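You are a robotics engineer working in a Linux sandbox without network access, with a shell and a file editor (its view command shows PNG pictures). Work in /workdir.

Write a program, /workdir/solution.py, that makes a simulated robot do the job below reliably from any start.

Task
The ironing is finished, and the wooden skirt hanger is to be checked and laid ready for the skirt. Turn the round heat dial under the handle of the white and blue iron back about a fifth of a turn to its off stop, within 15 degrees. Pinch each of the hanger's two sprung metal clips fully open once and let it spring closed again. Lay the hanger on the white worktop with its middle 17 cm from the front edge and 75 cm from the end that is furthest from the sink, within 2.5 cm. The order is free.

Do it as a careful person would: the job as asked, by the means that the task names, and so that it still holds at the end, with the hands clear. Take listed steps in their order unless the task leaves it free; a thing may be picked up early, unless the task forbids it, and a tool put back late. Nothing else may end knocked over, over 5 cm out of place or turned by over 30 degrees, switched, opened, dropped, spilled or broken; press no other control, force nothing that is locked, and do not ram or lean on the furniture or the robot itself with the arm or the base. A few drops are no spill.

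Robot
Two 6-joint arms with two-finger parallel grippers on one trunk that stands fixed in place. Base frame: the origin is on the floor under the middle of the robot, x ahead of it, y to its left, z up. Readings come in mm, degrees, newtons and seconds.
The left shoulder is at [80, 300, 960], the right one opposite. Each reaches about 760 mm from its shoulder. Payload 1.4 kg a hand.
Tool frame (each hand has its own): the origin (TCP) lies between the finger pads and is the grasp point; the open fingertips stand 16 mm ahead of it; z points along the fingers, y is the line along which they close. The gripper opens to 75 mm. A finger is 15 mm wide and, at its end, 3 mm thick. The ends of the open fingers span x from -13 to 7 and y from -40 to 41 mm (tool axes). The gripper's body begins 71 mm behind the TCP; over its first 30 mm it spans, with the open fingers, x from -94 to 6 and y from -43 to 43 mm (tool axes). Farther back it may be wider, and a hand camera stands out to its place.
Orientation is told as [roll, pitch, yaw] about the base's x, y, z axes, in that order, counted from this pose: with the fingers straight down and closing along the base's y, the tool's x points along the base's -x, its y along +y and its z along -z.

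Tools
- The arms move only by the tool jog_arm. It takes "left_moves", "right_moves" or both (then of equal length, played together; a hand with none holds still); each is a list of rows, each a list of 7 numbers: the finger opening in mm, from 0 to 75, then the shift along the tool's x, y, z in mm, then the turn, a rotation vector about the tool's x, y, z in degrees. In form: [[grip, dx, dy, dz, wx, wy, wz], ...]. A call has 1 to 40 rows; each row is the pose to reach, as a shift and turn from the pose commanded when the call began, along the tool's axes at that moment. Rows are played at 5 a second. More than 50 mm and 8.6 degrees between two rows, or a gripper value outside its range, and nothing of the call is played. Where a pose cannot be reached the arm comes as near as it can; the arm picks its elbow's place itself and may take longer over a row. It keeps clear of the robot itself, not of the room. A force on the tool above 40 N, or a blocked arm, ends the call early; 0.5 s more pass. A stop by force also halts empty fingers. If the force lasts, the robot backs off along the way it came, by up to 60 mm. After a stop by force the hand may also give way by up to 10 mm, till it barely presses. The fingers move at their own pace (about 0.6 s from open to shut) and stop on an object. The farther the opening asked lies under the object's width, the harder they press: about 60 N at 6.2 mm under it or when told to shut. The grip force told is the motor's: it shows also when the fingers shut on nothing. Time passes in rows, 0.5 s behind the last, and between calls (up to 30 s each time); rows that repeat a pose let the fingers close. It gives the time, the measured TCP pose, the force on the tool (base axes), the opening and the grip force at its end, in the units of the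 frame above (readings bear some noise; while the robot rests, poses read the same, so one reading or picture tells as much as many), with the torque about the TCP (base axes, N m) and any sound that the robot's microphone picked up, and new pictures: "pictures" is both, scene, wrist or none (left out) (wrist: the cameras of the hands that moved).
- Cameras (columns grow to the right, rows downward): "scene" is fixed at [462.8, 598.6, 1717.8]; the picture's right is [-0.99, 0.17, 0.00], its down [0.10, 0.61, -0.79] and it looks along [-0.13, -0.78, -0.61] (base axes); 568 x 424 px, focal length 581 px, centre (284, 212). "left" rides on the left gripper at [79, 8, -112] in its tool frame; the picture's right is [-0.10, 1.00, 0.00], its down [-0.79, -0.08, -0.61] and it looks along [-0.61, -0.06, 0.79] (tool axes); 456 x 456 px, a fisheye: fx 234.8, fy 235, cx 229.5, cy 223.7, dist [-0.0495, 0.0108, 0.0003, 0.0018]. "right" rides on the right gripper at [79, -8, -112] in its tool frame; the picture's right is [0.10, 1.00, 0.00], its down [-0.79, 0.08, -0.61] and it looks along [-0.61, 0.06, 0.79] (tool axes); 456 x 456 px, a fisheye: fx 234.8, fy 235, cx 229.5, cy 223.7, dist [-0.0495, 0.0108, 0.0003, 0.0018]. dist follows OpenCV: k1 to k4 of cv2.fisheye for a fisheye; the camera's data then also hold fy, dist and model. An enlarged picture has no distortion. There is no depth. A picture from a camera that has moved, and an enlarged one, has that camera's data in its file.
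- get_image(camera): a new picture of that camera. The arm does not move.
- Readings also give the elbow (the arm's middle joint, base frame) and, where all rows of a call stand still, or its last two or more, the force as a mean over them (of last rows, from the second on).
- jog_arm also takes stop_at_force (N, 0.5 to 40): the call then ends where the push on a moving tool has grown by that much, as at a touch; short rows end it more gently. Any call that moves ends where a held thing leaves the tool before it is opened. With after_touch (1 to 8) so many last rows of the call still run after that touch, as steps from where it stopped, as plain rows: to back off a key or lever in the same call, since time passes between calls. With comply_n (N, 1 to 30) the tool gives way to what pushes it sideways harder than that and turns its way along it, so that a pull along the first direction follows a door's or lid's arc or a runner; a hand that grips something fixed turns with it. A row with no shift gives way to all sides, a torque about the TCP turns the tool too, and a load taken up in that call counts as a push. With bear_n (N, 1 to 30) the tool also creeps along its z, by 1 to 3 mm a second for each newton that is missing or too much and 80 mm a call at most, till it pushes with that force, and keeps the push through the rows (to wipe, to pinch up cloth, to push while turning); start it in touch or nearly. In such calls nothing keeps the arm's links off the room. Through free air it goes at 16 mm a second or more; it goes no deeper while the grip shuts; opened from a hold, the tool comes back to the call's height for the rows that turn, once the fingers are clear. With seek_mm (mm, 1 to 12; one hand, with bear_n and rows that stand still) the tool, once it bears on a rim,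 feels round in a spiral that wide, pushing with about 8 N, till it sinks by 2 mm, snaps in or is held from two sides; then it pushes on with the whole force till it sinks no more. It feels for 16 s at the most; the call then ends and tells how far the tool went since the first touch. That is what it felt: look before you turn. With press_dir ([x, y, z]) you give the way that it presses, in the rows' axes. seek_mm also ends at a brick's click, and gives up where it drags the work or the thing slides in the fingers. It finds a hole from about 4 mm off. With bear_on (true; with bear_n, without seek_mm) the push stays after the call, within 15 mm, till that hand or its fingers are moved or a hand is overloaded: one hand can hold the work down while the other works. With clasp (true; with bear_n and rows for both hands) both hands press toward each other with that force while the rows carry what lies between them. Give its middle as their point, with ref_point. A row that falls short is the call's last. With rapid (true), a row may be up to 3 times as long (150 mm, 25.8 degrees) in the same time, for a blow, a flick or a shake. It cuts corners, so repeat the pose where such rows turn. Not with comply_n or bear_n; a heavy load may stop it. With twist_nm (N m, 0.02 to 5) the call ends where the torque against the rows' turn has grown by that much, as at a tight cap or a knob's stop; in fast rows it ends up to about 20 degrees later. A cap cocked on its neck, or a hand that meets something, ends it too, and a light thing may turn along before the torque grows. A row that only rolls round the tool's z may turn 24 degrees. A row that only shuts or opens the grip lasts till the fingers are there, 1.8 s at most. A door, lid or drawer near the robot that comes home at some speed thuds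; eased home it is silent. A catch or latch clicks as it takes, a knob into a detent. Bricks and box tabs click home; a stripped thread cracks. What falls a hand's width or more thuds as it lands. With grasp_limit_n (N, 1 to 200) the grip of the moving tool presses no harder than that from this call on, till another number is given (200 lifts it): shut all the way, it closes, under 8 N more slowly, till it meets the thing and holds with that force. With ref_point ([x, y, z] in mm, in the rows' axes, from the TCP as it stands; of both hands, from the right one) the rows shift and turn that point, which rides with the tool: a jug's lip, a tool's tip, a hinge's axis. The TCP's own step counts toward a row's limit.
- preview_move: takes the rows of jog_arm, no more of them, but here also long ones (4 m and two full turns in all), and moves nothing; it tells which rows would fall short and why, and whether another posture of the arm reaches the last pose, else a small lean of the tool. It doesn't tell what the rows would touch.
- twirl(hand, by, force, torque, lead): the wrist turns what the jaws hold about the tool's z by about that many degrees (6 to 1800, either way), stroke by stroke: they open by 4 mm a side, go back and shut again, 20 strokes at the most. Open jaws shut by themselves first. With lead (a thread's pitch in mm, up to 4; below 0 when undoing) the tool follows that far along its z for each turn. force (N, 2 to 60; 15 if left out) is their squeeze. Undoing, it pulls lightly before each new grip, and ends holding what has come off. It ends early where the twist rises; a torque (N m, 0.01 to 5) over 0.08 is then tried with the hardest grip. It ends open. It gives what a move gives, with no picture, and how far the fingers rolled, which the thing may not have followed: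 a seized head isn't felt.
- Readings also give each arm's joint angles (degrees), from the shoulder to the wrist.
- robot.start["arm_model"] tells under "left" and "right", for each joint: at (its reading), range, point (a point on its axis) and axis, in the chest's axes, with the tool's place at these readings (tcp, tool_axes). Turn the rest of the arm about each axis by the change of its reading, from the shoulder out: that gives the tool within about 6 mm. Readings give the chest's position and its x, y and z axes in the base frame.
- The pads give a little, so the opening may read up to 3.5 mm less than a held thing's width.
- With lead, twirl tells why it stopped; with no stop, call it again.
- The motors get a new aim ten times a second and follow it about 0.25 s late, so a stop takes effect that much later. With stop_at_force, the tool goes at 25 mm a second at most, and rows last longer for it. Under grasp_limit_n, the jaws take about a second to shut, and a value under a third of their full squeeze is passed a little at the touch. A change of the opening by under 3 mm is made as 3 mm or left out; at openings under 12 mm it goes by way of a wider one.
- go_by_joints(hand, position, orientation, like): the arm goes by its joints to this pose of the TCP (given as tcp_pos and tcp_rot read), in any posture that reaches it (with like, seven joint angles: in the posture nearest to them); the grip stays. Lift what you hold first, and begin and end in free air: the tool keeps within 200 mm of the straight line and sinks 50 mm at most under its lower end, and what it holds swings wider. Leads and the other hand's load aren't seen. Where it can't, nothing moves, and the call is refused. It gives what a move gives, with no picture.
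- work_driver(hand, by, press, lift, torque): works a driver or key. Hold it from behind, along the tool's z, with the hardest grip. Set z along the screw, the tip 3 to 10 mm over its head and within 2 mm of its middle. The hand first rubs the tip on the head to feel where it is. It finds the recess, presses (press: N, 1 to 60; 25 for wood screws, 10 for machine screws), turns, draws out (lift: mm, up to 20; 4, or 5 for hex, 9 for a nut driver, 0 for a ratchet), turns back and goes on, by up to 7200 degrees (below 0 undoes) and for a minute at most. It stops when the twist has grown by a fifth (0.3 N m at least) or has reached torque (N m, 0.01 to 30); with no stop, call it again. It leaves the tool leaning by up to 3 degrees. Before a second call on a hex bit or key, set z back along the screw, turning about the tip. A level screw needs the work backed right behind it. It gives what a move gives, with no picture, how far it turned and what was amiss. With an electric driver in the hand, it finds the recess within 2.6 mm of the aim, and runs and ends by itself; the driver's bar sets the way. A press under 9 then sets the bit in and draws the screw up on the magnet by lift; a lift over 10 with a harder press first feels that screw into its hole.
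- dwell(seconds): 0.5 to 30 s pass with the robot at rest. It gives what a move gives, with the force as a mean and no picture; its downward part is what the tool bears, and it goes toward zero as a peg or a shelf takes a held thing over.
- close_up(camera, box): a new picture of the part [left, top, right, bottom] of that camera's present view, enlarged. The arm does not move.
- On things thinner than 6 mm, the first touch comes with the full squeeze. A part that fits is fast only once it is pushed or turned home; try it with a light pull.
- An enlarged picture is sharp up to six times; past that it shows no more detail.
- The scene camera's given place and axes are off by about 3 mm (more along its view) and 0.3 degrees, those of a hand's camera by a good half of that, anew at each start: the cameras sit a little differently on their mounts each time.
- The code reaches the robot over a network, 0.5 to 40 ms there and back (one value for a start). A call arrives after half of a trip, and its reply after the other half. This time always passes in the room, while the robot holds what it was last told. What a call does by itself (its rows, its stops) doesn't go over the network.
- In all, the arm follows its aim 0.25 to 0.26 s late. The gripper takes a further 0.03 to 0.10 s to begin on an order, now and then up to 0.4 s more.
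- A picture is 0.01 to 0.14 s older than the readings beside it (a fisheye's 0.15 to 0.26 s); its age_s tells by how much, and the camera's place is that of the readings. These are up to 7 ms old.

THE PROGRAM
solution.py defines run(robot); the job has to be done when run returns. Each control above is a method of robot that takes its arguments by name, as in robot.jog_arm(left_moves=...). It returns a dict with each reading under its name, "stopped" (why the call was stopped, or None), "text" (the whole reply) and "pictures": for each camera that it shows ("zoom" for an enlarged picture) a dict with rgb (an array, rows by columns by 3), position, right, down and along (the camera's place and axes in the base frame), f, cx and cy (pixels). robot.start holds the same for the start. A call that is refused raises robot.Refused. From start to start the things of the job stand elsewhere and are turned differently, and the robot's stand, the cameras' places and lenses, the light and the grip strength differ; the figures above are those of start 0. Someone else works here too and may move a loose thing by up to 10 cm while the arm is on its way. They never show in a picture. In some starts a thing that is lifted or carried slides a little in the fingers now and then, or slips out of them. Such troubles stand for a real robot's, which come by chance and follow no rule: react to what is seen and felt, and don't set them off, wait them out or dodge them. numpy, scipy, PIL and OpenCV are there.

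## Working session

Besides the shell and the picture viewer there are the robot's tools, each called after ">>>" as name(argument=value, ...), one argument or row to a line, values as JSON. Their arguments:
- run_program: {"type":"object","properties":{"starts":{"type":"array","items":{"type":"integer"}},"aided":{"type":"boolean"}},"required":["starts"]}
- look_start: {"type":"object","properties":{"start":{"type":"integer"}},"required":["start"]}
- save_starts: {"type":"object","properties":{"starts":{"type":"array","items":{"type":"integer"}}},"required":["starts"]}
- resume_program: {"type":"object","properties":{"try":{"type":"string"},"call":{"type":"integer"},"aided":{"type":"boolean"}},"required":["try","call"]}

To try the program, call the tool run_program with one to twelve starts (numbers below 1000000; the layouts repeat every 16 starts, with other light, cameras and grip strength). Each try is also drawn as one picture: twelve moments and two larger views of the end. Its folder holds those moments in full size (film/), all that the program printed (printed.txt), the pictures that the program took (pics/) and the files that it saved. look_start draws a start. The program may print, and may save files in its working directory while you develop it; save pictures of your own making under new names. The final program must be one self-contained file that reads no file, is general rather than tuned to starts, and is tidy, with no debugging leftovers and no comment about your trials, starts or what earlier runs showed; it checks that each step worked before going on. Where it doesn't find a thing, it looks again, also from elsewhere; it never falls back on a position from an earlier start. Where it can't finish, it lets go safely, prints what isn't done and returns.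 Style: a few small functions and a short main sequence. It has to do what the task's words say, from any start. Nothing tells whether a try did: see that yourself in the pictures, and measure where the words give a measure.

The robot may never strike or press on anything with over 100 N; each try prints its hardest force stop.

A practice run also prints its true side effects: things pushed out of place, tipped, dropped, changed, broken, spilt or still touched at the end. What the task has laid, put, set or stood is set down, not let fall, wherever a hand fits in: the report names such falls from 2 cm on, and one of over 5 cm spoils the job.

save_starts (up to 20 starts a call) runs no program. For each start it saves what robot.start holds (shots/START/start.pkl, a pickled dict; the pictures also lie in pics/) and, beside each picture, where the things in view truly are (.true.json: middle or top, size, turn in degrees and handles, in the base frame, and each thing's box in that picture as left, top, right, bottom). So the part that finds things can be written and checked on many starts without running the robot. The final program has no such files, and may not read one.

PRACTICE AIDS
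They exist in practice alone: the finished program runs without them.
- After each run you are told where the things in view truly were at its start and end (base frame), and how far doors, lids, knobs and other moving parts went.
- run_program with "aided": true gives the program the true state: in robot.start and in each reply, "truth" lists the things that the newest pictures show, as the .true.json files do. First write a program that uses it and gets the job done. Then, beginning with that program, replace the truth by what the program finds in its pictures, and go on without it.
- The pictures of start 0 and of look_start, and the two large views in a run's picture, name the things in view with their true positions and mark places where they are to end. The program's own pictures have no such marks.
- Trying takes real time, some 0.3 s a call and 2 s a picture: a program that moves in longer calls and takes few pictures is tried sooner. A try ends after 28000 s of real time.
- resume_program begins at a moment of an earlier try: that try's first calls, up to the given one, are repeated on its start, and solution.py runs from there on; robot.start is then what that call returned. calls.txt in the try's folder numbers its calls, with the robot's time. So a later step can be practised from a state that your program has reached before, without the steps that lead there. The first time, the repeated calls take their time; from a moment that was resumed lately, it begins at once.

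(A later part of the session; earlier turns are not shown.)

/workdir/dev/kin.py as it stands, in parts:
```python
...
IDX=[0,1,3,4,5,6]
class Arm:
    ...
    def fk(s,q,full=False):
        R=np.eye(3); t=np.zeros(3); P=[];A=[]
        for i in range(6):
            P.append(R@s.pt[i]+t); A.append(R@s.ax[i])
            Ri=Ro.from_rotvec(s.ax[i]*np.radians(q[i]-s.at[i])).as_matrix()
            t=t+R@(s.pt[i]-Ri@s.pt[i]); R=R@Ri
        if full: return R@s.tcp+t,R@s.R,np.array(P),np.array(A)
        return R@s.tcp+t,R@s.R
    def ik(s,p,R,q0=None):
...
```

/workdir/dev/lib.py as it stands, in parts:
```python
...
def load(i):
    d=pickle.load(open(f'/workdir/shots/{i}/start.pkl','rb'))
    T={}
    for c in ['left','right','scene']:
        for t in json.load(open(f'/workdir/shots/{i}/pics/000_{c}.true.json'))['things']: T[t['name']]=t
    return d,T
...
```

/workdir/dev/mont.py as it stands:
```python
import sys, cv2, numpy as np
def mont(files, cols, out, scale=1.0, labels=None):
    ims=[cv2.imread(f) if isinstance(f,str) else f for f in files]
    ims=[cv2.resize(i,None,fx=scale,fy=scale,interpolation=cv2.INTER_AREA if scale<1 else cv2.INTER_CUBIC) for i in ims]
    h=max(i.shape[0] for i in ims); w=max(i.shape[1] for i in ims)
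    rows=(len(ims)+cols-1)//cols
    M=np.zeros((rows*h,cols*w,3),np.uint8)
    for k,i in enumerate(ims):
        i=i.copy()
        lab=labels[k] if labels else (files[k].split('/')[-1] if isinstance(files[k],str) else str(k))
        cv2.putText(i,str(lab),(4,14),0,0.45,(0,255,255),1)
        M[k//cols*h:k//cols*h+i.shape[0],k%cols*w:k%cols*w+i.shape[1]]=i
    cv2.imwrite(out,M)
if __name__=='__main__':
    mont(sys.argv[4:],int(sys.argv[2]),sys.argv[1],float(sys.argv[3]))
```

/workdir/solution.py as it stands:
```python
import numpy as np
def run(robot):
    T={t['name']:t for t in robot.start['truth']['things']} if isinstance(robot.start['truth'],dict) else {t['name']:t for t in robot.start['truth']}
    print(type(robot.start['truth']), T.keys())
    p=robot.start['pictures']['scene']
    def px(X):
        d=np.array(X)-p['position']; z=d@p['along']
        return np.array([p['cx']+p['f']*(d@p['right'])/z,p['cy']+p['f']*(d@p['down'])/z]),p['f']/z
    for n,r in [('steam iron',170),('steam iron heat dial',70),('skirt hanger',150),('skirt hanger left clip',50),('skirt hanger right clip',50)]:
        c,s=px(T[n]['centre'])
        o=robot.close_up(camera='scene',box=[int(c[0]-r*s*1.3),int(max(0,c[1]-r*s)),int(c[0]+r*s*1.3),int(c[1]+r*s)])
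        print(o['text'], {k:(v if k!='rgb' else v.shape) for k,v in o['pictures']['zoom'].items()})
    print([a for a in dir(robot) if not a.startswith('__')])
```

```bash
cd /workdir; cat > dev/core0.py <<'E'
import numpy as np, cv2, json, pickle
from scipy.spatial.transform import Rotation as Ro
np.set_printoptions(precision=1,suppress=True,linewidth=170)
def unit(v): v=np.array(v,float); return v/np.linalg.norm(v)
def frame(z,x):
    z=unit(z); x=np.array(x,float); x=unit(x-z*(x@z)); return np.c_[x,np.cross(z,x),z]
def rot(ax,deg): return Ro.from_rotvec(unit(ax)*np.radians(deg)).as_matrix()
def rvec(R): return np.degrees(Ro.from_matrix(R).as_rotvec())
DOWN=np.diag([-1.,1,-1])
class Hand:
    def __init__(s,robot,side):
        s.robot=robot; s.side=side; s.read(robot.start); s.cp,s.cR=s.p.copy(),s.R.copy(); s.grip=75
    def read(s,o):
        s.o=o; s.p=np.array(o[s.side+'_tcp_pos']); s.R=Ro.from_euler('xyz',o[s.side+'_tcp_rot'],degrees=True).as_matrix()@DOWN
        s.q=np.array(o[s.side+'_joint angles']); s.w=o[s.side+'_grip_width']
    def path(s,poses,grip=None,hold=0,**kw):
        if grip is not None: s.grip=grip
        poses=list(poses)+[poses[-1]]*hold
        for k in range(0,len(poses),40):
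            part=poses[k:k+40]
            rows=[[s.grip,*map(float,s.cR.T@(p-s.cp)),*map(float,rvec(s.cR.T@R))] for p,R in part]
            o=s.robot.jog_arm(**{s.side+'_moves':rows},**kw); s.read(o); s.cp,s.cR=part[-1]
            if o['stopped']: print('STOP',o['stopped']); s.cp,s.cR=s.p.copy(),s.R.copy(); break
        return o
    def go(s,p,R=None,step=30,turn=6,**kw):
        p=np.array(p,float); R=s.cR if R is None else R
        w=rvec(R@s.cR.T); n=int(max(1,np.ceil(np.linalg.norm(p-s.cp)/step),np.ceil(np.linalg.norm(w)/turn)))
        return s.path([(s.cp+(p-s.cp)*k/n,Ro.from_rotvec(np.radians(w)*k/n).as_matrix()@s.cR) for k in range(1,n+1)],**kw)
    def show(s,tag=''):
        print(tag,'t',s.o['time_s'],'p',s.p,'dp',s.p-s.cp,'dR',rvec(s.R@s.cR.T),'q',s.q[[0,1,3,4,5,6]],'F',s.o[s.side+'_ft_force'],'w',s.w,s.o[s.side+'_grip_force'])
def truth(o): return {t['name']:t for t in o['truth']}
def proj(p,X):
    X=np.asarray(X,float); d=X-p['position']
    x,y,z=d@p['right'],d@p['down'],d@p['along']
    if p.get('model')=='fisheye':
        r=np.hypot(x,y)+1e-9; t=np.arctan2(r,z); k=p['dist']
        td=t*(1+k[0]*t**2+k[1]*t**4+k[2]*t**6+k[3]*t**8)
        return np.stack([p['cx']+p['f']*td*x/r,p['cy']+p['fy']*td*y/r],-1)
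    return np.stack([p['cx']+p['f']*x/z,p['cy']+p['f']*y/z],-1)
E
cat dev/core0.py - > solution.py <<'E'
def run(robot):
    T=truth(robot.start); H=Hand(robot,'right')
    D=np.array(T['steam iron heat dial']['centre']); a=unit(T['steam iron heat dial']['axis']); l=unit(np.cross([0,0,1],a)); u=np.cross(a,l)
    H.go([H.p[0],H.p[1],1040]); H.show('up')
    def pose(phi,psi):
        back=np.cos(np.radians(phi))*(np.cos(np.radians(psi))*l+np.sin(np.radians(psi))*u)-np.sin(np.radians(phi))*a
        return back,frame(-back,-a)
    back,R=pose(45,30)
    H.go([380,D[1]+170,1060]); H.show()
    log=[]
    for phi,psi,off,lat in [(45,30,110,0),(45,30,80,30),(45,30,50,50),(45,30,50,20),(45,30,45,0),(45,10,50,50),(35,10,50,30),(35,20,40,60)]:
        back,R=pose(phi,psi)
        o=H.go(D+back*off+l*lat,R,pictures='both'); H.show((phi,psi,off,lat)); 
        if not log: print(o['text'])
        log.append(o['truth'])
        print([ (t['name'],t.get('box')) for t in o['truth'] if 'dial' in t['name']], proj(o['pictures']['right'],D))
        c=proj(o['pictures']['right'],D)
        robot.close_up(camera='right',box=[int(c[0]-70),int(c[1]-70),int(c[0]+70),int(c[1]+70)])
E
```

```text
(no output)
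```

>>> run_program(
  starts=[3],
  aided=true,
)

```text
start 3: the program ran to its end; ended at 13 s after 18 calls; force stops 0; side effects: none; picture: runs/004_start3/film.png
truly, at the start (base frame, mm): steam iron heat dial middle [625.0, -521.0, 1018.0], turned to 70.0 degrees (shut 0.0, open 270.0); skirt hanger left clip middle [601.0, -115.0, 923.0], turned to -0.0 degrees (shut 0.0, open 22.0); skirt hanger right clip middle [381.0, -115.0, 923.0], turned to -0.0 degrees (shut 0.0, open 22.0); skirt hanger middle [491.0, -136.0, 916.0], turned -180.0 degrees; white worktop top [530.0, -100.0, 910.0], turned -180.0 degrees; washer programme dial middle [349.0, 220.0, 754.0], turned to 0.0 degrees (shut 0.0, open 300.0); washer start button middle [355.0, 423.0, 730.0], slid to -0.0 (shut 0.0, open 3.0); washer extra rinse button middle [355.0, 467.0, 730.0], slid to -0.0 (shut 0.0, open 3.0); washer spin speed button middle [355.0, 511.0, 730.0], slid to -0.0 (shut 0.0, open 3.0); bucket handle middle [399.0, 31.0, 666.0], turned to -0.0 degrees (shut 0.0, open 200.0); detergent drawer middle [417.0, 660.0, 736.0], slid to 0.0 (shut 0.0, open 150.0); boiler mains switch middle [261.0, -637.0, 1101.0], turned to 10.0 degrees (shut -10.0, open 10.0); bucket middle [452.0, -45.0, 601.0], turned -180.0 degrees; steam iron middle [619.0, -519.0, 1035.0], turned 160.0 degrees
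truly, at the end (base frame, mm): steam iron heat dial middle [625.0, -521.0, 1018.0], turned to 70.0 degrees (shut 0.0, open 270.0); skirt hanger left clip middle [601.0, -115.0, 923.0], turned to -0.0 degrees (shut 0.0, open 22.0); skirt hanger right clip middle [381.0, -115.0, 923.0], turned to -0.0 degrees (shut 0.0, open 22.0); skirt hanger middle [491.0, -136.0, 916.0], turned -180.0 degrees; white worktop top [530.0, -100.0, 910.0], turned -180.0 degrees; washer programme dial middle [349.0, 220.0, 754.0], turned to 0.0 degrees (shut 0.0, open 300.0); steam iron middle [619.0, -519.0, 1035.0], turned 160.0 degrees; washer start button middle [355.0, 423.0, 730.0], slid to -0.0 (shut 0.0, open 3.0); washer extra rinse button middle [355.0, 467.0, 730.0], slid to -0.0 (shut 0.0, open 3.0); steam iron cord middle [671.0, -588.0, 918.0]; stuffed rag bag middle [810.0, -444.0, 942.0]; washer spin speed button middle [355.0, 511.0, 730.0], slid to -0.0 (shut 0.0, open 3.0); sponge middle [835.0, -238.0, 930.0]; sponge middle [835.0, -158.0, 930.0]; bucket handle middle [399.0, 31.0, 666.0], turned to -0.0 degrees (shut 0.0, open 200.0); detergent drawer middle [417.0, 660.0, 736.0], slid to 0.0 (shut 0.0, open 150.0)
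truly, parts that move: steam iron heat dial turns from 0 (shut) to 270 (open) degrees: 70 at the start, 70 to 70 on the way, 70 at the end; skirt hanger left clip turns from 0 (shut) to 22 (open) degrees: -0 at the start, -0 to -0 on the way, -0 at the end; skirt hanger right clip turns from 0 (shut) to 22 (open) degrees: -0 at the start, -0 to -0 on the way, -0 at the end; washer programme dial turns from 0 (shut) to 300 (open) degrees: 0 at the start, 0 to 0 on the way, 0 at the end; washer start button slides from 0 (shut) to 3 (open) mm: -0 at the start, -0 to -0 on the way, -0 at the end; washer extra rinse button slides from 0 (shut) to 3 (open) mm: -0 at the start, -0 to -0 on the way, -0 at the end; washer spin speed button slides from 0 (shut) to 3 (open) mm: -0 at the start, -0 to -0 on the way, -0 at the end; bucket handle turns from 0 (shut) to 200 (open) degrees: -0 at the start, -0 to -0 on the way, -0 at the end
cp_pos: [305.6, 302.4, 885.4]
left_tcp_rot: [0.3, 0.0, -0.1]
left_ft_force: [-0.1, 0.1, 0.0]
left_ft_torque: [-0.01, -0.02, -0.05]
left_grip_width: 75.0
left_grip_force: 0.0
left_joint angles: [-0.2, 7.9, 0.0, 118.2, 53.9, 90.3, -0.3]
left_elbow: [116.0, 299.9, 1221.9]
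right_tcp_pos: [506.7, -383.3, 1024.3]
right_tcp_rot: [-74.3, -28.7, 23.9]
right_ft_force: [-1.9, 0.0, 1.8]
right_ft_torque: [0.05, 0.07, 0.09]
right_grip_width: 75.0
right_grip_force: 0.1
right_joint angles: [9.9, 18.6, 0.0, 104.8, 0.2, 154.5, -29.6]
right_elbow: [163.1, -281.9, 1209.9]
right joints allow a turn about the tool's z of: [150.0, -90.0]
chest position: [0.1, 0.1, 960.1]
chest axes: [[1.0, 0.0, 0.0], [0.0, 1.0, 0.0], [0.0, 0.0, 1.0]]
[('steam iron heat dial', None), ('washer programme dial', None)] [213.4 162.6]
(45, 30, 80, 30) t 6.4 p [ 529.9 -380.1 1014.2] dp [-65.5  46.  -22.7] dR [ 0.6 -0.7  0.4] q [  9.9  24.2  99.3   0.2 154.5 -29.7] F [-7.1, -1.5, -1.5] w 75.0 0.1
[('steam iron heat dial', None), ('washer programme dial', None)] [199.9 154.5]
(45, 30, 50, 50) t 7.2 p [ 550.2 -386.4 1008.4] dp [-67.1  45.9 -21.4] dR [ 0.2 -0.3  0. ] q [  8.7  28.9  94.1  -0.4 154.1 -31.3] F [-7.8, -1.6, -1.2] w 75.0 0.0
[('steam iron heat dial', None), ('washer programme dial', None)] [192.4 150.7]
(45, 30, 50, 20) t 8.2 p [ 544.  -414.5  999.7] dp [-63.   46.  -30.1] dR [ 0.1  0.6 -0.1] q [  5.2  27.7  98.6  -6.1 151.2 -35.1] F [5.3, 1.9, -1.1] w 75.0 0.0
[('steam iron heat dial', None), ('washer programme dial', None)] [193.7 174.2]
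(45, 30, 45, 0) t 9.0 p [ 540.  -438.  1000.9] dp [-62.6  45.5 -27.7] dR [ 0.1  0.3 -0.2] q [  2.2  26.3 101.1 -10.  148.5 -37.9] F [6.2, 0.9, -0.4] w 75.0 0.0
[('steam iron heat dial', None), ('washer programme dial', None)] [202.9 190.8]
(45, 10, 50, 50) t 10.4 p [ 555.1 -384.9  997.9] dp [-65.3  44.1 -20.5] dR [ 0.2 -0.8  0.3] q [ 10.2  40.4  99.9 -49.1 164.2 -74.7] F [-4.5, -1.2, -1.7] w 75.0 0.1
[('steam iron heat dial', None), ('washer programme dial', None)] [212.4 143.2]
(35, 10, 50, 30) t 11.6 p [ 557.  -398.2  999.6] dp [-64.5  46.6 -20.8] dR [ 0.4 -0.6  0.6] q [  8.4  42.8  86.7 -19.3 171.3 -56.2] F [-4.4, -2.2, -0.3] w 75.0 0.0
[('steam iron heat dial', None), ('washer programme dial', None)] [211.7 169.7]
(35, 20, 40, 60) t 12.6 p [ 567.2 -383.9 1006. ] dp [-66.   43.4 -19.4] dR [-0.5 -0.9 -0.3] q [  9.4  44.7  68.8  25.5 166.8 -21.8] F [-8.6, -5.0, -1.1] w 75.0 0.0
[('steam iron heat dial', None), ('washer programme dial', None)] [201.3 157.6]
```

```bash
cd /workdir; head -12 runs/004_start3/printed.txt; cat runs/004_start3/calls.txt | cut -c1-200 | head -8
```

```text
up t 1.8 p [ 304.9 -299.2 1034.3] dp [-1.9  0.2 -5.7] dR [ 0.  -0.1  0.1] q [ 0.   4.4 87.5 87.7 89.7 -0.2] F [-4.8, 0.3, -4.2] w 75.0 0.1
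 t 2.5 p [ 313.4 -304.9 1035.3] dp [-66.6  46.1 -24.7] dR [ 0.  -0.6 -0.1] q [-1.1  5.9 85.7 87.5 89.7 -1.1] F [-2.6, 1.4, -2.5] w 75.0 0.1
(45, 30, 110, 0) t 5.6 p [ 506.7 -383.3 1024.3] dp [-63.5  45.9 -19.7] dR [ 0.7 -1.   0.4] q [  9.9  18.6 104.8   0.2 154.5 -29.6] F [-1.9, 0.0, 1.8] w 75.0 0.1
time_s: 5.6
left_tcp_pos: [305.6, 302.4, 885.4]
left_tcp_rot: [0.3, 0.0, -0.1]
left_ft_force: [-0.1, 0.1, 0.0]
left_ft_torque: [-0.01, -0.02, -0.05]
left_grip_width: 75.0
left_grip_force: 0.0
left_joint angles: [-0.2, 7.9, 0.0, 118.2, 53.9, 90.3, -0.3]
left_elbow: [116.0, 299.9, 1221.9]
1 1.8 s jog_arm
2 2.5 s jog_arm
3 5.6 s jog_arm
4 5.7 s close_up
5 6.4 s jog_arm
6 6.5 s close_up
7 7.2 s jog_arm
8 7.3 s close_up
```

```bash
cd /workdir; python3 - <<'E'
s=open('dev/core0.py').read()
k=open('dev/kin.py').read()
arm=k[k.index('IDX='):k.index('def unit')]
s=s.replace("class Hand:",arm+"class Hand:")
s=s.replace("s.grip=75\n","s.grip=75; s.arm=Arm(robot.start,side)\n")
s=s.replace("""            if o['stopped']:""","""            ex=[t for t in o['text'].split('\\n') if not t.startswith(('time_s','left_','right_','chest','right joints','left joints'))]
            if ex: print('TEXT',ex)
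            if o['stopped']:""")
s=s.replace("    def show(","""    def swing(s,p,R,**kw):
        q0,_=s.arm.ik(s.cp,s.cR,s.q[IDX]); q1,e=s.arm.ik(np.array(p,float),R)
        if e>1: print('IK fail',e,q1)
        n=1
        while True:
            P=[s.arm.fk(q0+(q1-q0)*k/n) for k in range(n+1)]
            if all(np.linalg.norm(a[0]-b[0])<35 and np.linalg.norm(rvec(a[1]@b[1].T))<7 for a,b in zip(P,P[1:])): break
            n+=1
        return s.path(P[1:],**kw)
    def show(""")
open('dev/core0.py','w').write(s)
E
cat dev/core0.py - > solution.py <<'E'
def run(robot):
    T=truth(robot.start); H=Hand(robot,'right')
    D=np.array(T['steam iron heat dial']['centre']); a=unit(T['steam iron heat dial']['axis']); l=unit(np.cross([0,0,1],a)); u=np.cross(a,l)
    H.go([H.p[0],H.p[1],1020]); H.show('up')
    def pose(phi,psi):
        back=np.cos(np.radians(phi))*(np.cos(np.radians(psi))*l+np.sin(np.radians(psi))*u)-np.sin(np.radians(phi))*a
        return back,frame(-back,-a)
    back,R=pose(45,30)
    H.swing(D+back*130+l*30,R); H.show()
    log=[]
    for phi,psi,off,lat in [(45,30,110,0),(45,30,50,50),(45,30,50,20),(45,30,45,0),(45,10,50,50),(35,10,40,20)]:
        back,R=pose(phi,psi)
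        o=H.go(D+back*off+l*lat,R,pictures='both'); H.show((phi,psi,off,lat)); 
        c=proj(o['pictures']['right'],D)
        robot.close_up(camera='right',box=[int(c[0]-70),int(c[1]-70),int(c[0]+70),int(c[1]+70)])
        o=robot.get_image(camera='right')
        print([ (t['name'],t.get('box')) for t in o['truth'] if 'heat' in t['name']], c)
E
```

```text
(no output)
```

>>> run_program(
  starts=[3],
  aided=true,
)

```text
start 3: the program ran to its end; ended at 11 s after 20 calls; force stops 0; side effects: none; picture: runs/005_start3/film.png
truly, at the start (base frame, mm): steam iron heat dial middle [625.0, -521.0, 1018.0], turned to 70.0 degrees (shut 0.0, open 270.0); skirt hanger left clip middle [601.0, -115.0, 923.0], turned to -0.0 degrees (shut 0.0, open 22.0); skirt hanger right clip middle [381.0, -115.0, 923.0], turned to -0.0 degrees (shut 0.0, open 22.0); skirt hanger middle [491.0, -136.0, 916.0], turned -180.0 degrees; white worktop top [530.0, -100.0, 910.0], turned -180.0 degrees; washer programme dial middle [349.0, 220.0, 754.0], turned to 0.0 degrees (shut 0.0, open 300.0); washer start button middle [355.0, 423.0, 730.0], slid to -0.0 (shut 0.0, open 3.0); washer extra rinse button middle [355.0, 467.0, 730.0], slid to -0.0 (shut 0.0, open 3.0); washer spin speed button middle [355.0, 511.0, 730.0], slid to -0.0 (shut 0.0, open 3.0); bucket handle middle [399.0, 31.0, 666.0], turned to -0.0 degrees (shut 0.0, open 200.0); detergent drawer middle [417.0, 660.0, 736.0], slid to 0.0 (shut 0.0, open 150.0); boiler mains switch middle [261.0, -637.0, 1101.0], turned to 10.0 degrees (shut -10.0, open 10.0); bucket middle [452.0, -45.0, 601.0], turned -180.0 degrees; steam iron middle [619.0, -519.0, 1035.0], turned 160.0 degrees
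truly, at the end (base frame, mm): steam iron heat dial middle [625.0, -521.0, 1018.0], turned to 70.0 degrees (shut 0.0, open 270.0); skirt hanger left clip middle [601.0, -115.0, 923.0], turned to -0.0 degrees (shut 0.0, open 22.0); skirt hanger right clip middle [381.0, -115.0, 923.0], turned to -0.0 degrees (shut 0.0, open 22.0); skirt hanger middle [491.0, -136.0, 916.0], turned -180.0 degrees; white worktop top [530.0, -100.0, 910.0], turned -180.0 degrees; steam iron middle [619.0, -519.0, 1035.0], turned 160.0 degrees; washer programme dial middle [349.0, 220.0, 754.0], turned to 0.0 degrees (shut 0.0, open 300.0); steam iron cord middle [671.0, -588.0, 918.0]; stuffed rag bag middle [810.0, -444.0, 942.0]; washer start button middle [355.0, 423.0, 730.0], slid to -0.0 (shut 0.0, open 3.0); washer extra rinse button middle [355.0, 467.0, 730.0], slid to -0.0 (shut 0.0, open 3.0); washer spin speed button middle [355.0, 511.0, 730.0], slid to -0.0 (shut 0.0, open 3.0); sponge middle [835.0, -238.0, 930.0]; bucket handle middle [399.0, 31.0, 666.0], turned to -0.0 degrees (shut 0.0, open 200.0); steam iron plug middle [980.0, -575.0, 1000.0], turned -90.0 degrees; sponge middle [835.0, -158.0, 930.0]
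truly, parts that move: steam iron heat dial turns from 0 (shut) to 270 (open) degrees: 70 at the start, 70 to 70 on the way, 70 at the end; skirt hanger left clip turns from 0 (shut) to 22 (open) degrees: -0 at the start, -0 to -0 on the way, -0 at the end; skirt hanger right clip turns from 0 (shut) to 22 (open) degrees: -0 at the start, -0 to -0 on the way, -0 at the end; washer programme dial turns from 0 (shut) to 300 (open) degrees: 0 at the start, 0 to 0 on the way, 0 at the end; washer start button slides from 0 (shut) to 3 (open) mm: -0 at the start, -0 to -0 on the way, -0 at the end; washer extra rinse button slides from 0 (shut) to 3 (open) mm: -0 at the start, -0 to -0 on the way, -0 at the end; washer spin speed button slides from 0 (shut) to 3 (open) mm: -0 at the start, -0 to -0 on the way, -0 at the end; bucket handle turns from 0 (shut) to 200 (open) degrees: -0 at the start, -0 to -0 on the way, -0 at the end
up t 1.6 p [ 305.9 -299.6 1017.2] dp [-0.9 -0.2 -2.8] dR [-0.   0.4  0. ] q [-0.1  4.4 91.5 84.2 89.7 -0.2] F [-2.8, 0.7, -3.0] w 75.0 0.1
 t 4.9 p [ 568.  -386.1 1049.9] dp [-2.5 -1.7  1.2] dR [0.3 0.1 0.2] q [  8.4  30.5  81.8  10.5 153.6 -31.6] F [-4.9, -0.8, 0.5] w 75.0 0.1
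(45, 30, 110, 0) t 5.9 p [ 570.8 -429.4 1040.7] dp [ 0.6 -0.2 -3.3] dR [-0.2  0.7 -0.2] q [  3.1  30.4  85.3   2.4 149.5 -37.5] F [3.7, 1.3, 1.2] w 75.0 0.1
[('steam iron heat dial', None)] [226.9 152.2]
(45, 30, 50, 50) t 6.9 p [ 615.1 -430.6 1034.7] dp [-2.2  1.7  4.9] dR [-0.1 -0.8 -0.1] q [  2.7  40.6  71.    4.8 149.1 -38. ] F [-9.8, -0.4, -2.1] w 75.0 0.1
[('steam iron heat dial', None)] [209.3 124.1]
(45, 30, 50, 20) t 7.9 p [ 607.8 -459.9 1020.1] dp [ 0.8  0.6 -9.7] dR [-0.   1.3 -0.1] q [ -0.6  39.8  75.4   1.2 146.1 -40.5] F [8.6, 0.3, -0.7] w 75.0 0.0
[('steam iron heat dial', None)] [206.9 159.3]
(45, 30, 45, 0) t 8.8 p [ 604.5 -482.  1022.4] dp [ 1.9  1.5 -6.2] dR [ 0.   0.8 -0. ] q [ -3.2  38.7  77.3  -1.8 143.6 -42.4] F [2.3, 1.0, -0.3] w 75.0 0.0
[('steam iron heat dial', None)] [220.9 180.7]
(45, 10, 50, 50) t 10.2 p [ 619.3 -430.  1021.9] dp [-1.1 -1.   3.5] dR [0.1 0.1 0.3] q [  4.1  49.   77.4 -34.9 158.1 -75. ] F [-11.1, -1.5, 1.4] w 75.0 0.0
[('steam iron heat dial', None)] [227.7 122.4]
(35, 10, 40, 20) t 11.3 p [ 620.5 -463.1 1025.3] dp [-0.3  0.7  5.3] dR [ 0.  -0.5  0.6] q [  0.8  54.7  62.1 -17.  163.9 -66.9] F [-12.1, -1.1, 0.6] w 75.0 0.0
[('steam iron heat dial', None)] [233.9 157.6]
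```

```bash
cd /workdir; ls runs/005_start3/pics | tr '\n' ' '; P=runs/005_start3/pics; python3 dev/mont.py dev/m.png 4 0.9 $P/003_right.png $P/006_right.png $P/012_right.png $P/018_right.png $P/004_zoom.png $P/007_zoom.png $P/013_zoom.png $P/019_zoom.png $P/003_scene.png $P/006_scene.png $P/012_scene.png $P/018_scene.png
```

```text
000_left.json 000_left.png 000_right.json 000_right.png 000_scene.json 000_scene.png 003_right.json 003_right.png 003_scene.json 003_scene.png 004_zoom.json 004_zoom.png 005_right.json 005_right.png 006_right.json 006_right.png 006_scene.json 006_scene.png 007_zoom.json 007_zoom.png 008_right.json 008_right.png 009_right.json 009_right.png 009_scene.json 009_scene.png 010_zoom.json 010_zoom.png 011_right.json 011_right.png 012_right.json 012_right.png 012_scene.json 012_scene.png 013_zoom.json 013_zoom.png 014_right.json 014_right.png 015_right.json 015_right.png 015_scene.json 015_scene.png 016_zoom.json 016_zoom.png 017_right.json 017_right.png 018_right.json 018_right.png 018_scene.json 018_scene.png 019_zoom.json 019_zoom.png 020_right.json 020_right.png 
```

View /workdir/dev/m.png

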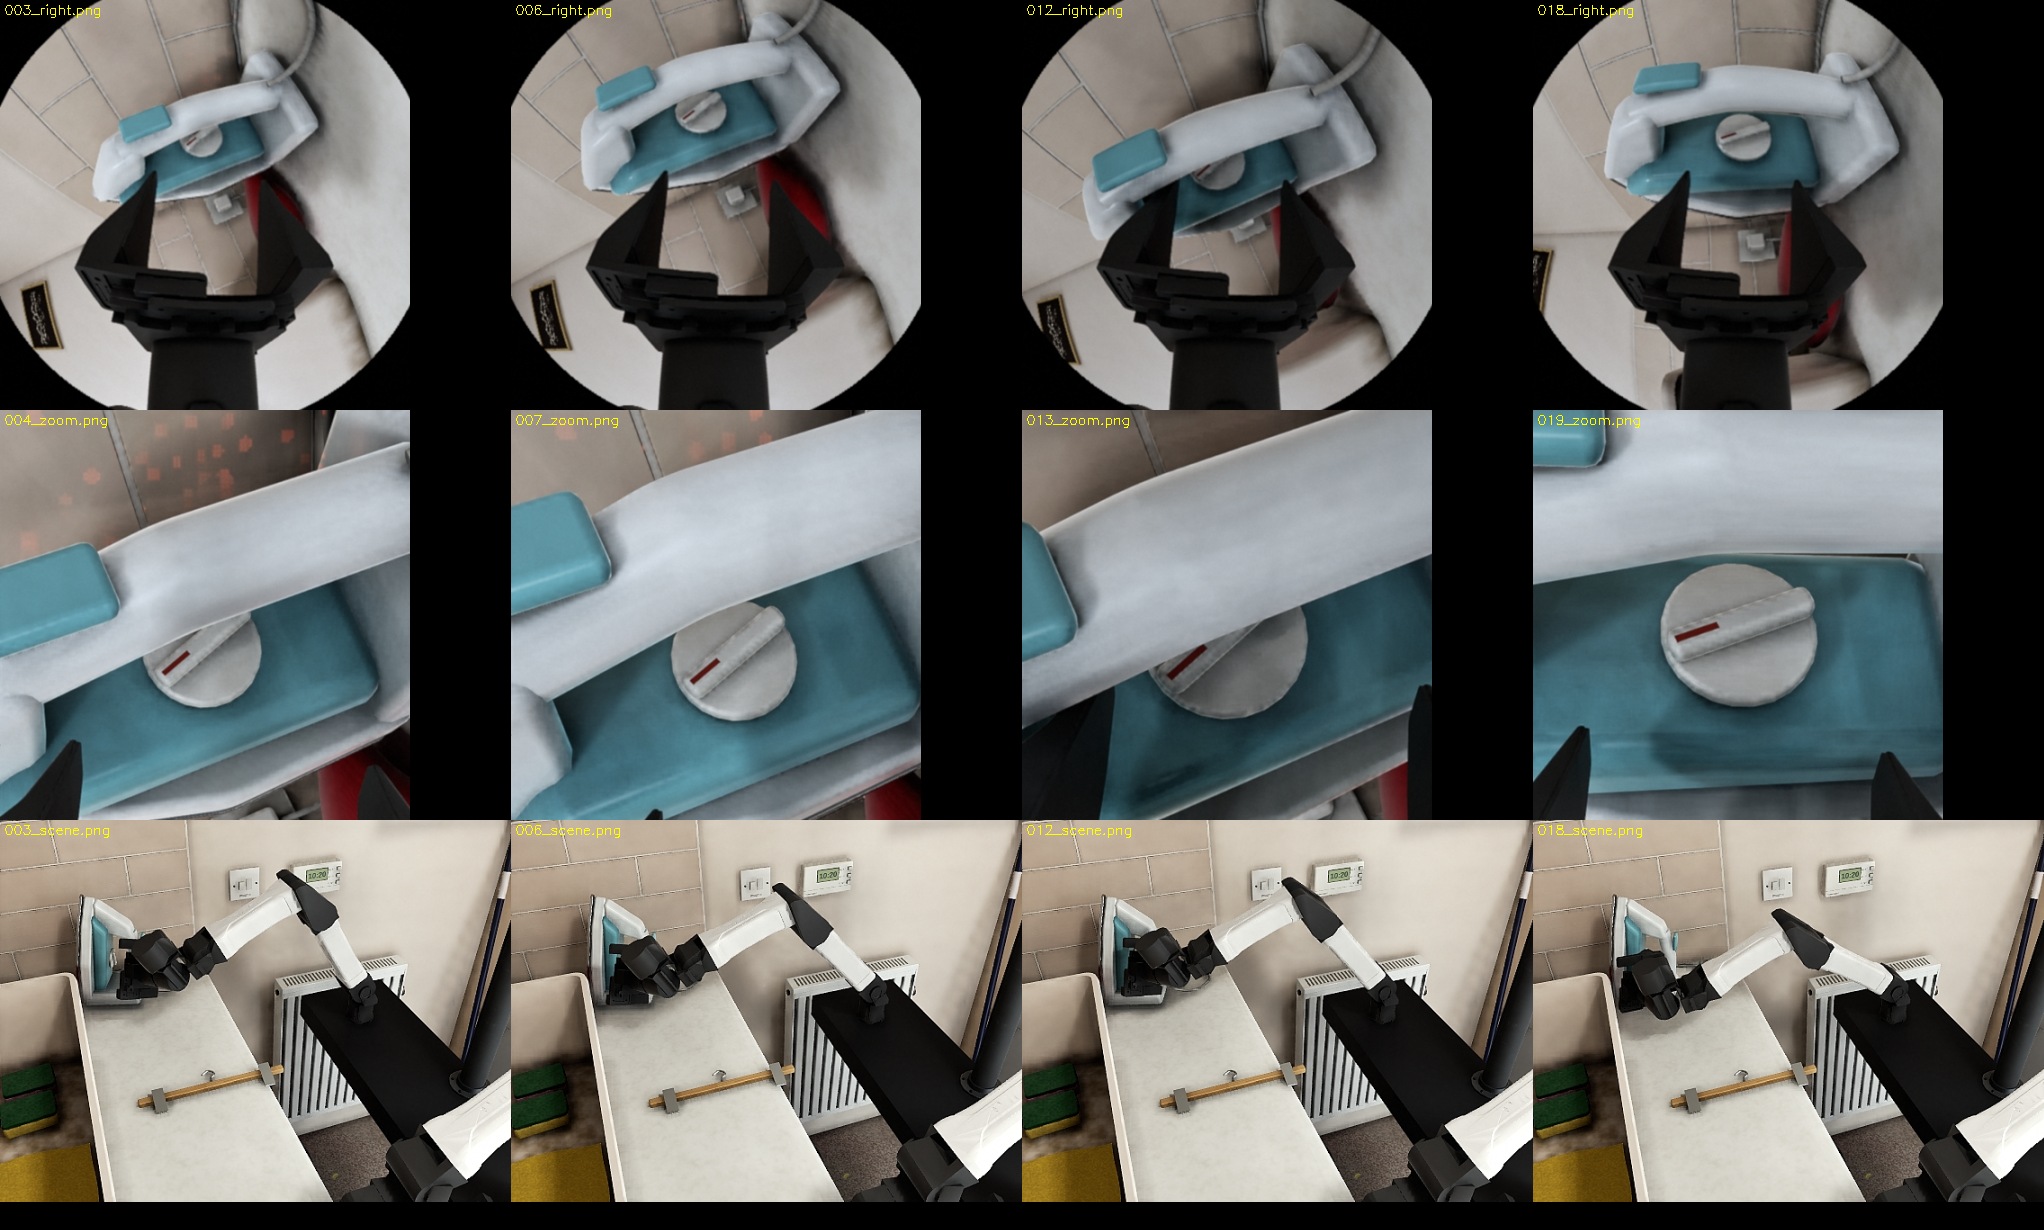

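```bash
cd /workdir; cat dev/core0.py - > solution.py <<'E'
def zoom(robot,cam,pic,X,r):
    c=proj(pic,X); k=1.33 if cam=='scene' else 1
    return robot.close_up(camera=cam,box=[int(c[0]-r*k),int(c[1]-r),int(c[0]+r*k),int(c[1]+r)])
def run(robot):
    T=truth(robot.start); H=Hand(robot,'right'); S=robot.start['pictures']['scene']
    D=np.array(T['steam iron heat dial']['centre']); a=unit(T['steam iron heat dial']['axis']); l=unit(np.cross([0,0,1],a)); u=np.cross(a,l)
    H.go([H.p[0],H.p[1],1020]); H.show('up')
    # finger side view
    z=unit(np.cross(S['along'],S['down'])); 
    H.swing([430,-200,1020],frame([.3,0,-1],[-1,0,0])); H.show(); zoom(robot,'scene',S,H.p+[0,0,50],55)
    H.swing([430,-200,1060],frame([1,0,-.3],[0,-.65,-.76]) ); H.show(); zoom(robot,'scene',S,H.p+[-50,0,20],55)
    H.swing([430,-200,1060],frame([1,0,0],[0,.65,-.76]) ); H.show(); zoom(robot,'scene',S,H.p+[-50,0,0],55)
    def pose(phi,psi):
        back=np.cos(np.radians(phi))*(np.cos(np.radians(psi))*l+np.sin(np.radians(psi))*u)-np.sin(np.radians(phi))*a
        return back,frame(-back,-a)
    back,R=pose(45,30)
    c=D+back*130+l*30
    H.swing(c,R); H.show()
    rng=np.random.default_rng(0); log=[]
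    for k in range(70):
        s=[15,6,3][k//6%3]
        p=c+np.clip(H.cp-c+rng.normal(0,s,3),-30,30); R2=Ro.from_rotvec(np.radians(rng.normal(0,s/6,3))).as_matrix()@(R if k%6==0 else H.cR)
        o=H.go(p,R2,step=15,turn=3,hold=k%2*2)
        log.append((H.cp,H.cR,H.p,H.R,H.q,o['right_ft_force']))
    o=robot.get_image(camera='right'); print([t for t in o['truth'] if 'heat' in t['name']])
    pickle.dump((robot.start['arm_model'],log),open('log.pkl','wb'))
    # clip from the side
    C=np.array(T['skirt hanger right clip']['centre'])
    H.swing([C[0]+70,C[1]-60,1000],frame([.6,0,-.8],[-1,0,0]),pictures='wrist'); H.show()
    o=H.go([C[0]+40,C[1]-30,965],frame([.7,0,-.7],[-1,0,0]),pictures='wrist'); H.show(); 
    zoom(robot,'right',o['pictures']['right'],C,60)
    zoom(robot,'right',o['pictures']['right'],C+[220,0,0],40)
E
```

```text
(no output)
```

>>> run_program(
  starts=[3],
  aided=true,
)

```text
start 3: the program ran to its end; ended at 92 s after 83 calls; force stops 0; side effects: none; picture: runs/006_start3/film.png
truly, at the start (base frame, mm): steam iron heat dial middle [625.0, -521.0, 1018.0], turned to 70.0 degrees (shut 0.0, open 270.0); skirt hanger left clip middle [601.0, -115.0, 923.0], turned to -0.0 degrees (shut 0.0, open 22.0); skirt hanger right clip middle [381.0, -115.0, 923.0], turned to -0.0 degrees (shut 0.0, open 22.0); skirt hanger middle [491.0, -136.0, 916.0], turned -180.0 degrees; white worktop top [530.0, -100.0, 910.0], turned -180.0 degrees; washer programme dial middle [349.0, 220.0, 754.0], turned to 0.0 degrees (shut 0.0, open 300.0); washer start button middle [355.0, 423.0, 730.0], slid to -0.0 (shut 0.0, open 3.0); washer extra rinse button middle [355.0, 467.0, 730.0], slid to -0.0 (shut 0.0, open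 3.0); washer spin speed button middle [355.0, 511.0, 730.0], slid to -0.0 (shut 0.0, open 3.0); bucket handle middle [399.0, 31.0, 666.0], turned to -0.0 degrees (shut 0.0, open 200.0); detergent drawer middle [417.0, 660.0, 736.0], slid to 0.0 (shut 0.0, open 150.0); boiler mains switch middle [261.0, -637.0, 1101.0], turned to 10.0 degrees (shut -10.0, open 10.0); bucket middle [452.0, -45.0, 601.0], turned -180.0 degrees; steam iron middle [619.0, -519.0, 1035.0], turned 160.0 degrees
truly, at the end (base frame, mm): steam iron heat dial middle [625.0, -521.0, 1018.0], turned to 70.0 degrees (shut 0.0, open 270.0); skirt hanger left clip middle [601.0, -115.0, 923.0], turned to -0.0 degrees (shut 0.0, open 22.0); skirt hanger right clip middle [381.0, -115.0, 923.0], turned to -0.0 degrees (shut 0.0, open 22.0); skirt hanger middle [491.0, -136.0, 916.0], turned -180.0 degrees; white worktop top [530.0, -100.0, 910.0], turned -180.0 degrees; washer programme dial middle [349.0, 220.0, 754.0], turned to 0.0 degrees (shut 0.0, open 300.0); washer start button middle [355.0, 423.0, 730.0], slid to -0.0 (shut 0.0, open 3.0); washer extra rinse button middle [355.0, 467.0, 730.0], slid to -0.0 (shut 0.0, open 3.0); washer spin speed button middle [355.0, 511.0, 730.0], slid to -0.0 (shut 0.0, open 3.0); bucket handle middle [399.0, 31.0, 666.0], turned to -0.0 degrees (shut 0.0, open 200.0); bucket middle [452.0, -45.0, 601.0], turned -180.0 degrees; detergent drawer middle [417.0, 660.0, 736.0], slid to 0.0 (shut 0.0, open 150.0); sponge middle [835.0, -158.0, 930.0]; sponge middle [835.0, -238.0, 930.0]; storage box middle [835.0, -38.0, 1012.0], turned -179.0 degrees; steam iron middle [619.0, -519.0, 1035.0], turned 160.0 degrees
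truly, parts that move: steam iron heat dial turns from 0 (shut) to 270 (open) degrees: 70 at the start, 70 to 70 on the way, 70 at the end; skirt hanger left clip turns from 0 (shut) to 22 (open) degrees: -0 at the start, -0 to -0 on the way, -0 at the end; skirt hanger right clip turns from 0 (shut) to 22 (open) degrees: -0 at the start, -0 to -0 on the way, -0 at the end; washer programme dial turns from 0 (shut) to 300 (open) degrees: 0 at the start, 0 to 0 on the way, 0 at the end; washer start button slides from 0 (shut) to 3 (open) mm: -0 at the start, -0 to -0 on the way, -0 at the end; washer extra rinse button slides from 0 (shut) to 3 (open) mm: -0 at the start, -0 to -0 on the way, -0 at the end; washer spin speed button slides from 0 (shut) to 3 (open) mm: -0 at the start, -0 to -0 on the way, -0 at the end; bucket handle turns from 0 (shut) to 200 (open) degrees: -0 at the start, -0 to -0 on the way, -0 at the end
up t 1.6 p [ 306.  -299.6 1017. ] dp [-0.8 -0.2 -3. ] dR [-0.   0.4  0. ] q [-0.1  4.4 91.6 84.1 89.7 -0.2] F [-1.8, 0.6, -2.4] w 75.0 0.1
 t 3.1 p [ 429.2 -200.6 1022.7] dp [-0.8 -0.6  2.7] dR [0.4 0.  0.3] q [15.1 19.9 70.7 73.1 93.8 14.3] F [3.2, 1.1, 2.3] w 75.0 0.1
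 t 6.1 p [ 430.9 -200.7 1059.5] dp [ 0.9 -0.7 -0.5] dR [0.2 0.5 0.1] q [ 30.  -18.  132.3  -4.6 118.3 -32. ] F [4.1, 2.6, 3.0] w 75.0 0.1
 t 9.4 p [ 430.4 -198.9 1059.9] dp [ 0.4  1.1 -0.1] dR [-0.4  0.2  0.1] q [ 19.6 -23.5 152.5 -38.8 109.5  40.2] F [3.1, 0.9, -3.0] w 75.0 0.1
 t 13.5 p [ 569.7 -382.  1050.3] dp [-0.8  2.4  1.6] dR [ 0.5 -0.3  0.6] q [  8.8  30.6  81.6  10.5 153.5 -31.3] F [-8.5, -1.3, -1.3] w 75.0 0.1
[{'name': 'steam iron heat dial', 'centre': [625.0, -521.0, 1018.0], 'handles': [[622.0, -520.0, 1018.0]], 'moves': 'turns', 'axis': [0.93, -0.34, 0.16], 'pivot': [629.0, -522.0, 1019.0], 'now': 70.0, 'shut_open': [0.0, 270.0]}]
 t 90.9 p [ 454.7 -175.4  999. ] dp [ 3.7 -0.4 -1. ] dR [-0.3 -0.   0.2] q [ 20.8   8.3  96.   40.7 102.4  16.6] F [5.0, 2.2, 2.7] w 75.0 0.0
 t 91.9 p [ 421.6 -143.7  964.6] dp [ 0.6  1.3 -0.4] dR [-0.1  0.5  0.3] q [ 29.5   0.6 115.4  23.3 110.1  21.7] F [5.6, 2.8, 2.3] w 75.0 0.0
```

```bash
cd /workdir; P=runs/006_start3/pics; python3 dev/mont.py dev/m.png 3 0.9 $P/*zoom.png $P/081_right.png; cat > dev/fr.py <<'E'
import sys; sys.path.insert(0,'dev')
from kin import *
import matplotlib; 
E
python3 -c "import matplotlib; print(matplotlib.__version__)"; python3 -c "
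import sys; sys.path.insert(0,'dev')
from kin import *; from lib import *
np.set_printoptions(precision=2,suppress=True,linewidth=150)
d,T=load(3); A=Arm(d,'right')
m,log=pickle.load(open('runs/006_start3/log.pkl','rb'))
Qc=np.array([A.ik(l[0],l[1],l[4][IDX])[0] for l in log]); Qm=np.array([A.ik(l[2],l[3],l[4][IDX])[0] for l in log]); Qr=np.array([l[4][IDX] for l in log])
print('ik-read',(Qm-Qr).mean(0),(Qm-Qr).std(0))
E=Qc-Qm; dq=np.diff(Qm,axis=0)
for j in range(6):
    e=E[1:,j]; up=dq[:,j]>.15; dn=dq[:,j]<-.15; st=~up&~dn
    print(j,'up',up.sum(),np.round([e[up].mean(),e[up].std()],2),'dn',dn.sum(),np.round([e[dn].mean(),e[dn].std()],2),'still',st.sum(),np.round([e[st].min(),e[st].max()],2))
for k in range(1,19): print(Qc[k]-Qc[k-1],dq[k-1],E[k])
"
```

```text
ik-read [-0.01 -0.05  0.08 -0.07 -0.   -0.02] [0.03 0.05 0.07 0.08 0.05 0.06]
0 up 22 [0.14 0.07] dn 20 [-0.18  0.09] still 27 [-0.29  0.24]
1 up 23 [0.62 0.15] dn 20 [-0.85  0.14] still 26 [-1.12  0.79]
2 up 29 [0.49 0.25] dn 35 [-0.25  0.35] still 5 [0.14 0.46]
3 up 32 [0.13 0.43] dn 35 [-0.52  0.53] still 2 [-0.49 -0.37]
4 up 23 [0.51 0.15] dn 21 [-0.3   0.13] still 25 [-0.51  0.71]
5 up 32 [0.16 0.29] dn 35 [-0.3   0.28] still 2 [-0.09  0.13]
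[ 1.69  4.98 -1.57 -9.19  2.96 -5.25] [ 1.39  4.02 -1.41 -7.93  2.36 -4.52] [ 0.21  0.57 -0.35 -1.03  0.42 -0.67]
[  0.6   -5.78  16.25 -14.69   2.06  -3.49] [  0.64  -4.53  15.3  -14.91   2.04  -3.7 ] [ 0.17 -0.67  0.6  -0.82  0.45 -0.46]
[ 1.43  0.59 -3.76  8.15 -0.66  7.87] [ 1.48  0.03 -2.6   6.6  -0.06  6.88] [ 0.11 -0.11 -0.56  0.73 -0.15  0.53]
[  0.05   3.54   0.14 -10.33   0.46  -6.5 ] [ 0.01  2.68 -0.24 -9.15  0.03 -5.83] [ 0.14  0.75 -0.18 -0.45  0.27 -0.14]
[-0.18 -4.    4.55  2.01 -1.49  2.52] [-0.08 -2.22  3.69  1.89 -0.77  2.57] [ 0.04 -1.03  0.69 -0.33 -0.44 -0.19]
[-0.52 -0.2  -8.15 22.05 -1.92 10.12] [-0.3  -0.62 -6.66 20.65 -2.2   9.3 ] [-0.18 -0.61 -0.8   1.07 -0.16  0.64]
[ 0.28  0.94 -1.82  0.42 -1.37 -2.18] [ 0.1   0.06 -2.4   1.17 -0.99 -1.32] [-0.01  0.26 -0.22  0.32 -0.54 -0.23]
[ 0.24  1.99 -2.32 -1.82  0.3  -2.68] [ 0.19  1.8  -2.34 -0.85 -0.11 -2.45] [ 0.05  0.45 -0.2  -0.65 -0.14 -0.46]
[ 0.18 -1.71  1.84  0.2   0.47  1.82] [ 0.02 -0.24  1.29 -0.44 -0.07  1.23] [ 0.2  -1.02  0.34 -0.01  0.41  0.13]
[-0.72 -1.17 -0.21  0.58 -0.17 -1.35] [-0.33 -1.43 -0.01  1.05  0.06 -0.37] [-0.19 -0.77  0.14 -0.48  0.18 -0.85]
[ 0.84  1.88 -1.6  -3.47  1.21 -4.1 ] [ 0.37  0.34 -0.8  -4.41  0.9  -5.21] [ 0.28  0.78 -0.66  0.45  0.49  0.26]
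[-0.31  3.14 -8.62 11.54  1.94  6.81] [-0.13  3.12 -8.55 11.24  1.67  6.52] [ 0.1   0.8  -0.73  0.75  0.76  0.55]
[ 0.27  0.52 -0.79  0.55  0.87  0.44] [ 0.13  0.56 -0.92  0.94  1.04  0.72] [ 0.24  0.76 -0.6   0.36  0.59  0.27]
[ 0.   -1.76  2.18 -0.92 -1.   -0.  ] [ 0.04 -0.08  0.97 -0.07 -0.26  0.28] [ 0.2  -0.92  0.61 -0.49 -0.16 -0.01]
[ 0.04 -0.58  1.66 -2.13 -0.21 -1.36] [ 0.01 -0.56  1.72 -2.03 -0.33 -1.45] [ 0.23 -0.94  0.56 -0.59 -0.04  0.08]
[-0.16 -0.21  2.05 -3.49 -0.22 -2.23] [ 0.02 -0.49  2.62 -4.03 -0.11 -2.14] [ 0.05 -0.65 -0.01 -0.04 -0.14 -0.01]
[-0.3  -0.77  1.66 -3.18 -0.18 -2.26] [-0.19 -0.35  0.89 -2.32 -0.   -1.78] [-0.07 -1.07  0.76 -0.9  -0.31 -0.5 ]
[ 1.27 -5.07  6.04  7.47  1.05  8.99] [ 0.95 -5.49  6.79  6.39  0.03  8.26] [ 0.25 -0.65  0.01  0.18  0.71  0.23][ WARN:0@0.046] global loadsave.cpp:275 findDecoder imread_('runs/006_start3/pics/081_right.png'): can't open/read file: check file path/integrity
Traceback (most recent call last):
  File "/workdir/dev/mont.py", line 15, in <module>
    mont(sys.argv[4:],int(sys.argv[2]),sys.argv[1],float(sys.argv[3]))
    ~~~~^^^^^^^^^^^^^^^^^^^^^^^^^^^^^^^^^^^^^^^^^^^^^^^^^^^^^^^^^^^^^^
  File "/workdir/dev/mont.py", line 4, in mont
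    ims=[cv2.resize(i,None,fx=scale,fy=scale,interpolation=cv2.INTER_AREA if scale<1 else cv2.INTER_CUBIC) for i in ims]
         ~~~~~~~~~~^^^^^^^^^^^^^^^^^^^^^^^^^^^^^^^^^^^^^^^^^^^^^^^^^^^^^^^^^^^^^^^^^^^^^^^^^^^^^^^^^^^^^^^
cv2.error: OpenCV(4.12.0) /io/opencv/modules/imgproc/src/resize.cpp:4208: error: (-215:Assertion failed) !ssize.empty() in function 'resize'

Traceback (most recent call last):
  File "<string>", line 1, in <module>
    import matplotlib; print(matplotlib.__version__)
    ^^^^^^^^^^^^^^^^^
ModuleNotFoundError: No module named 'matplotlib'
```

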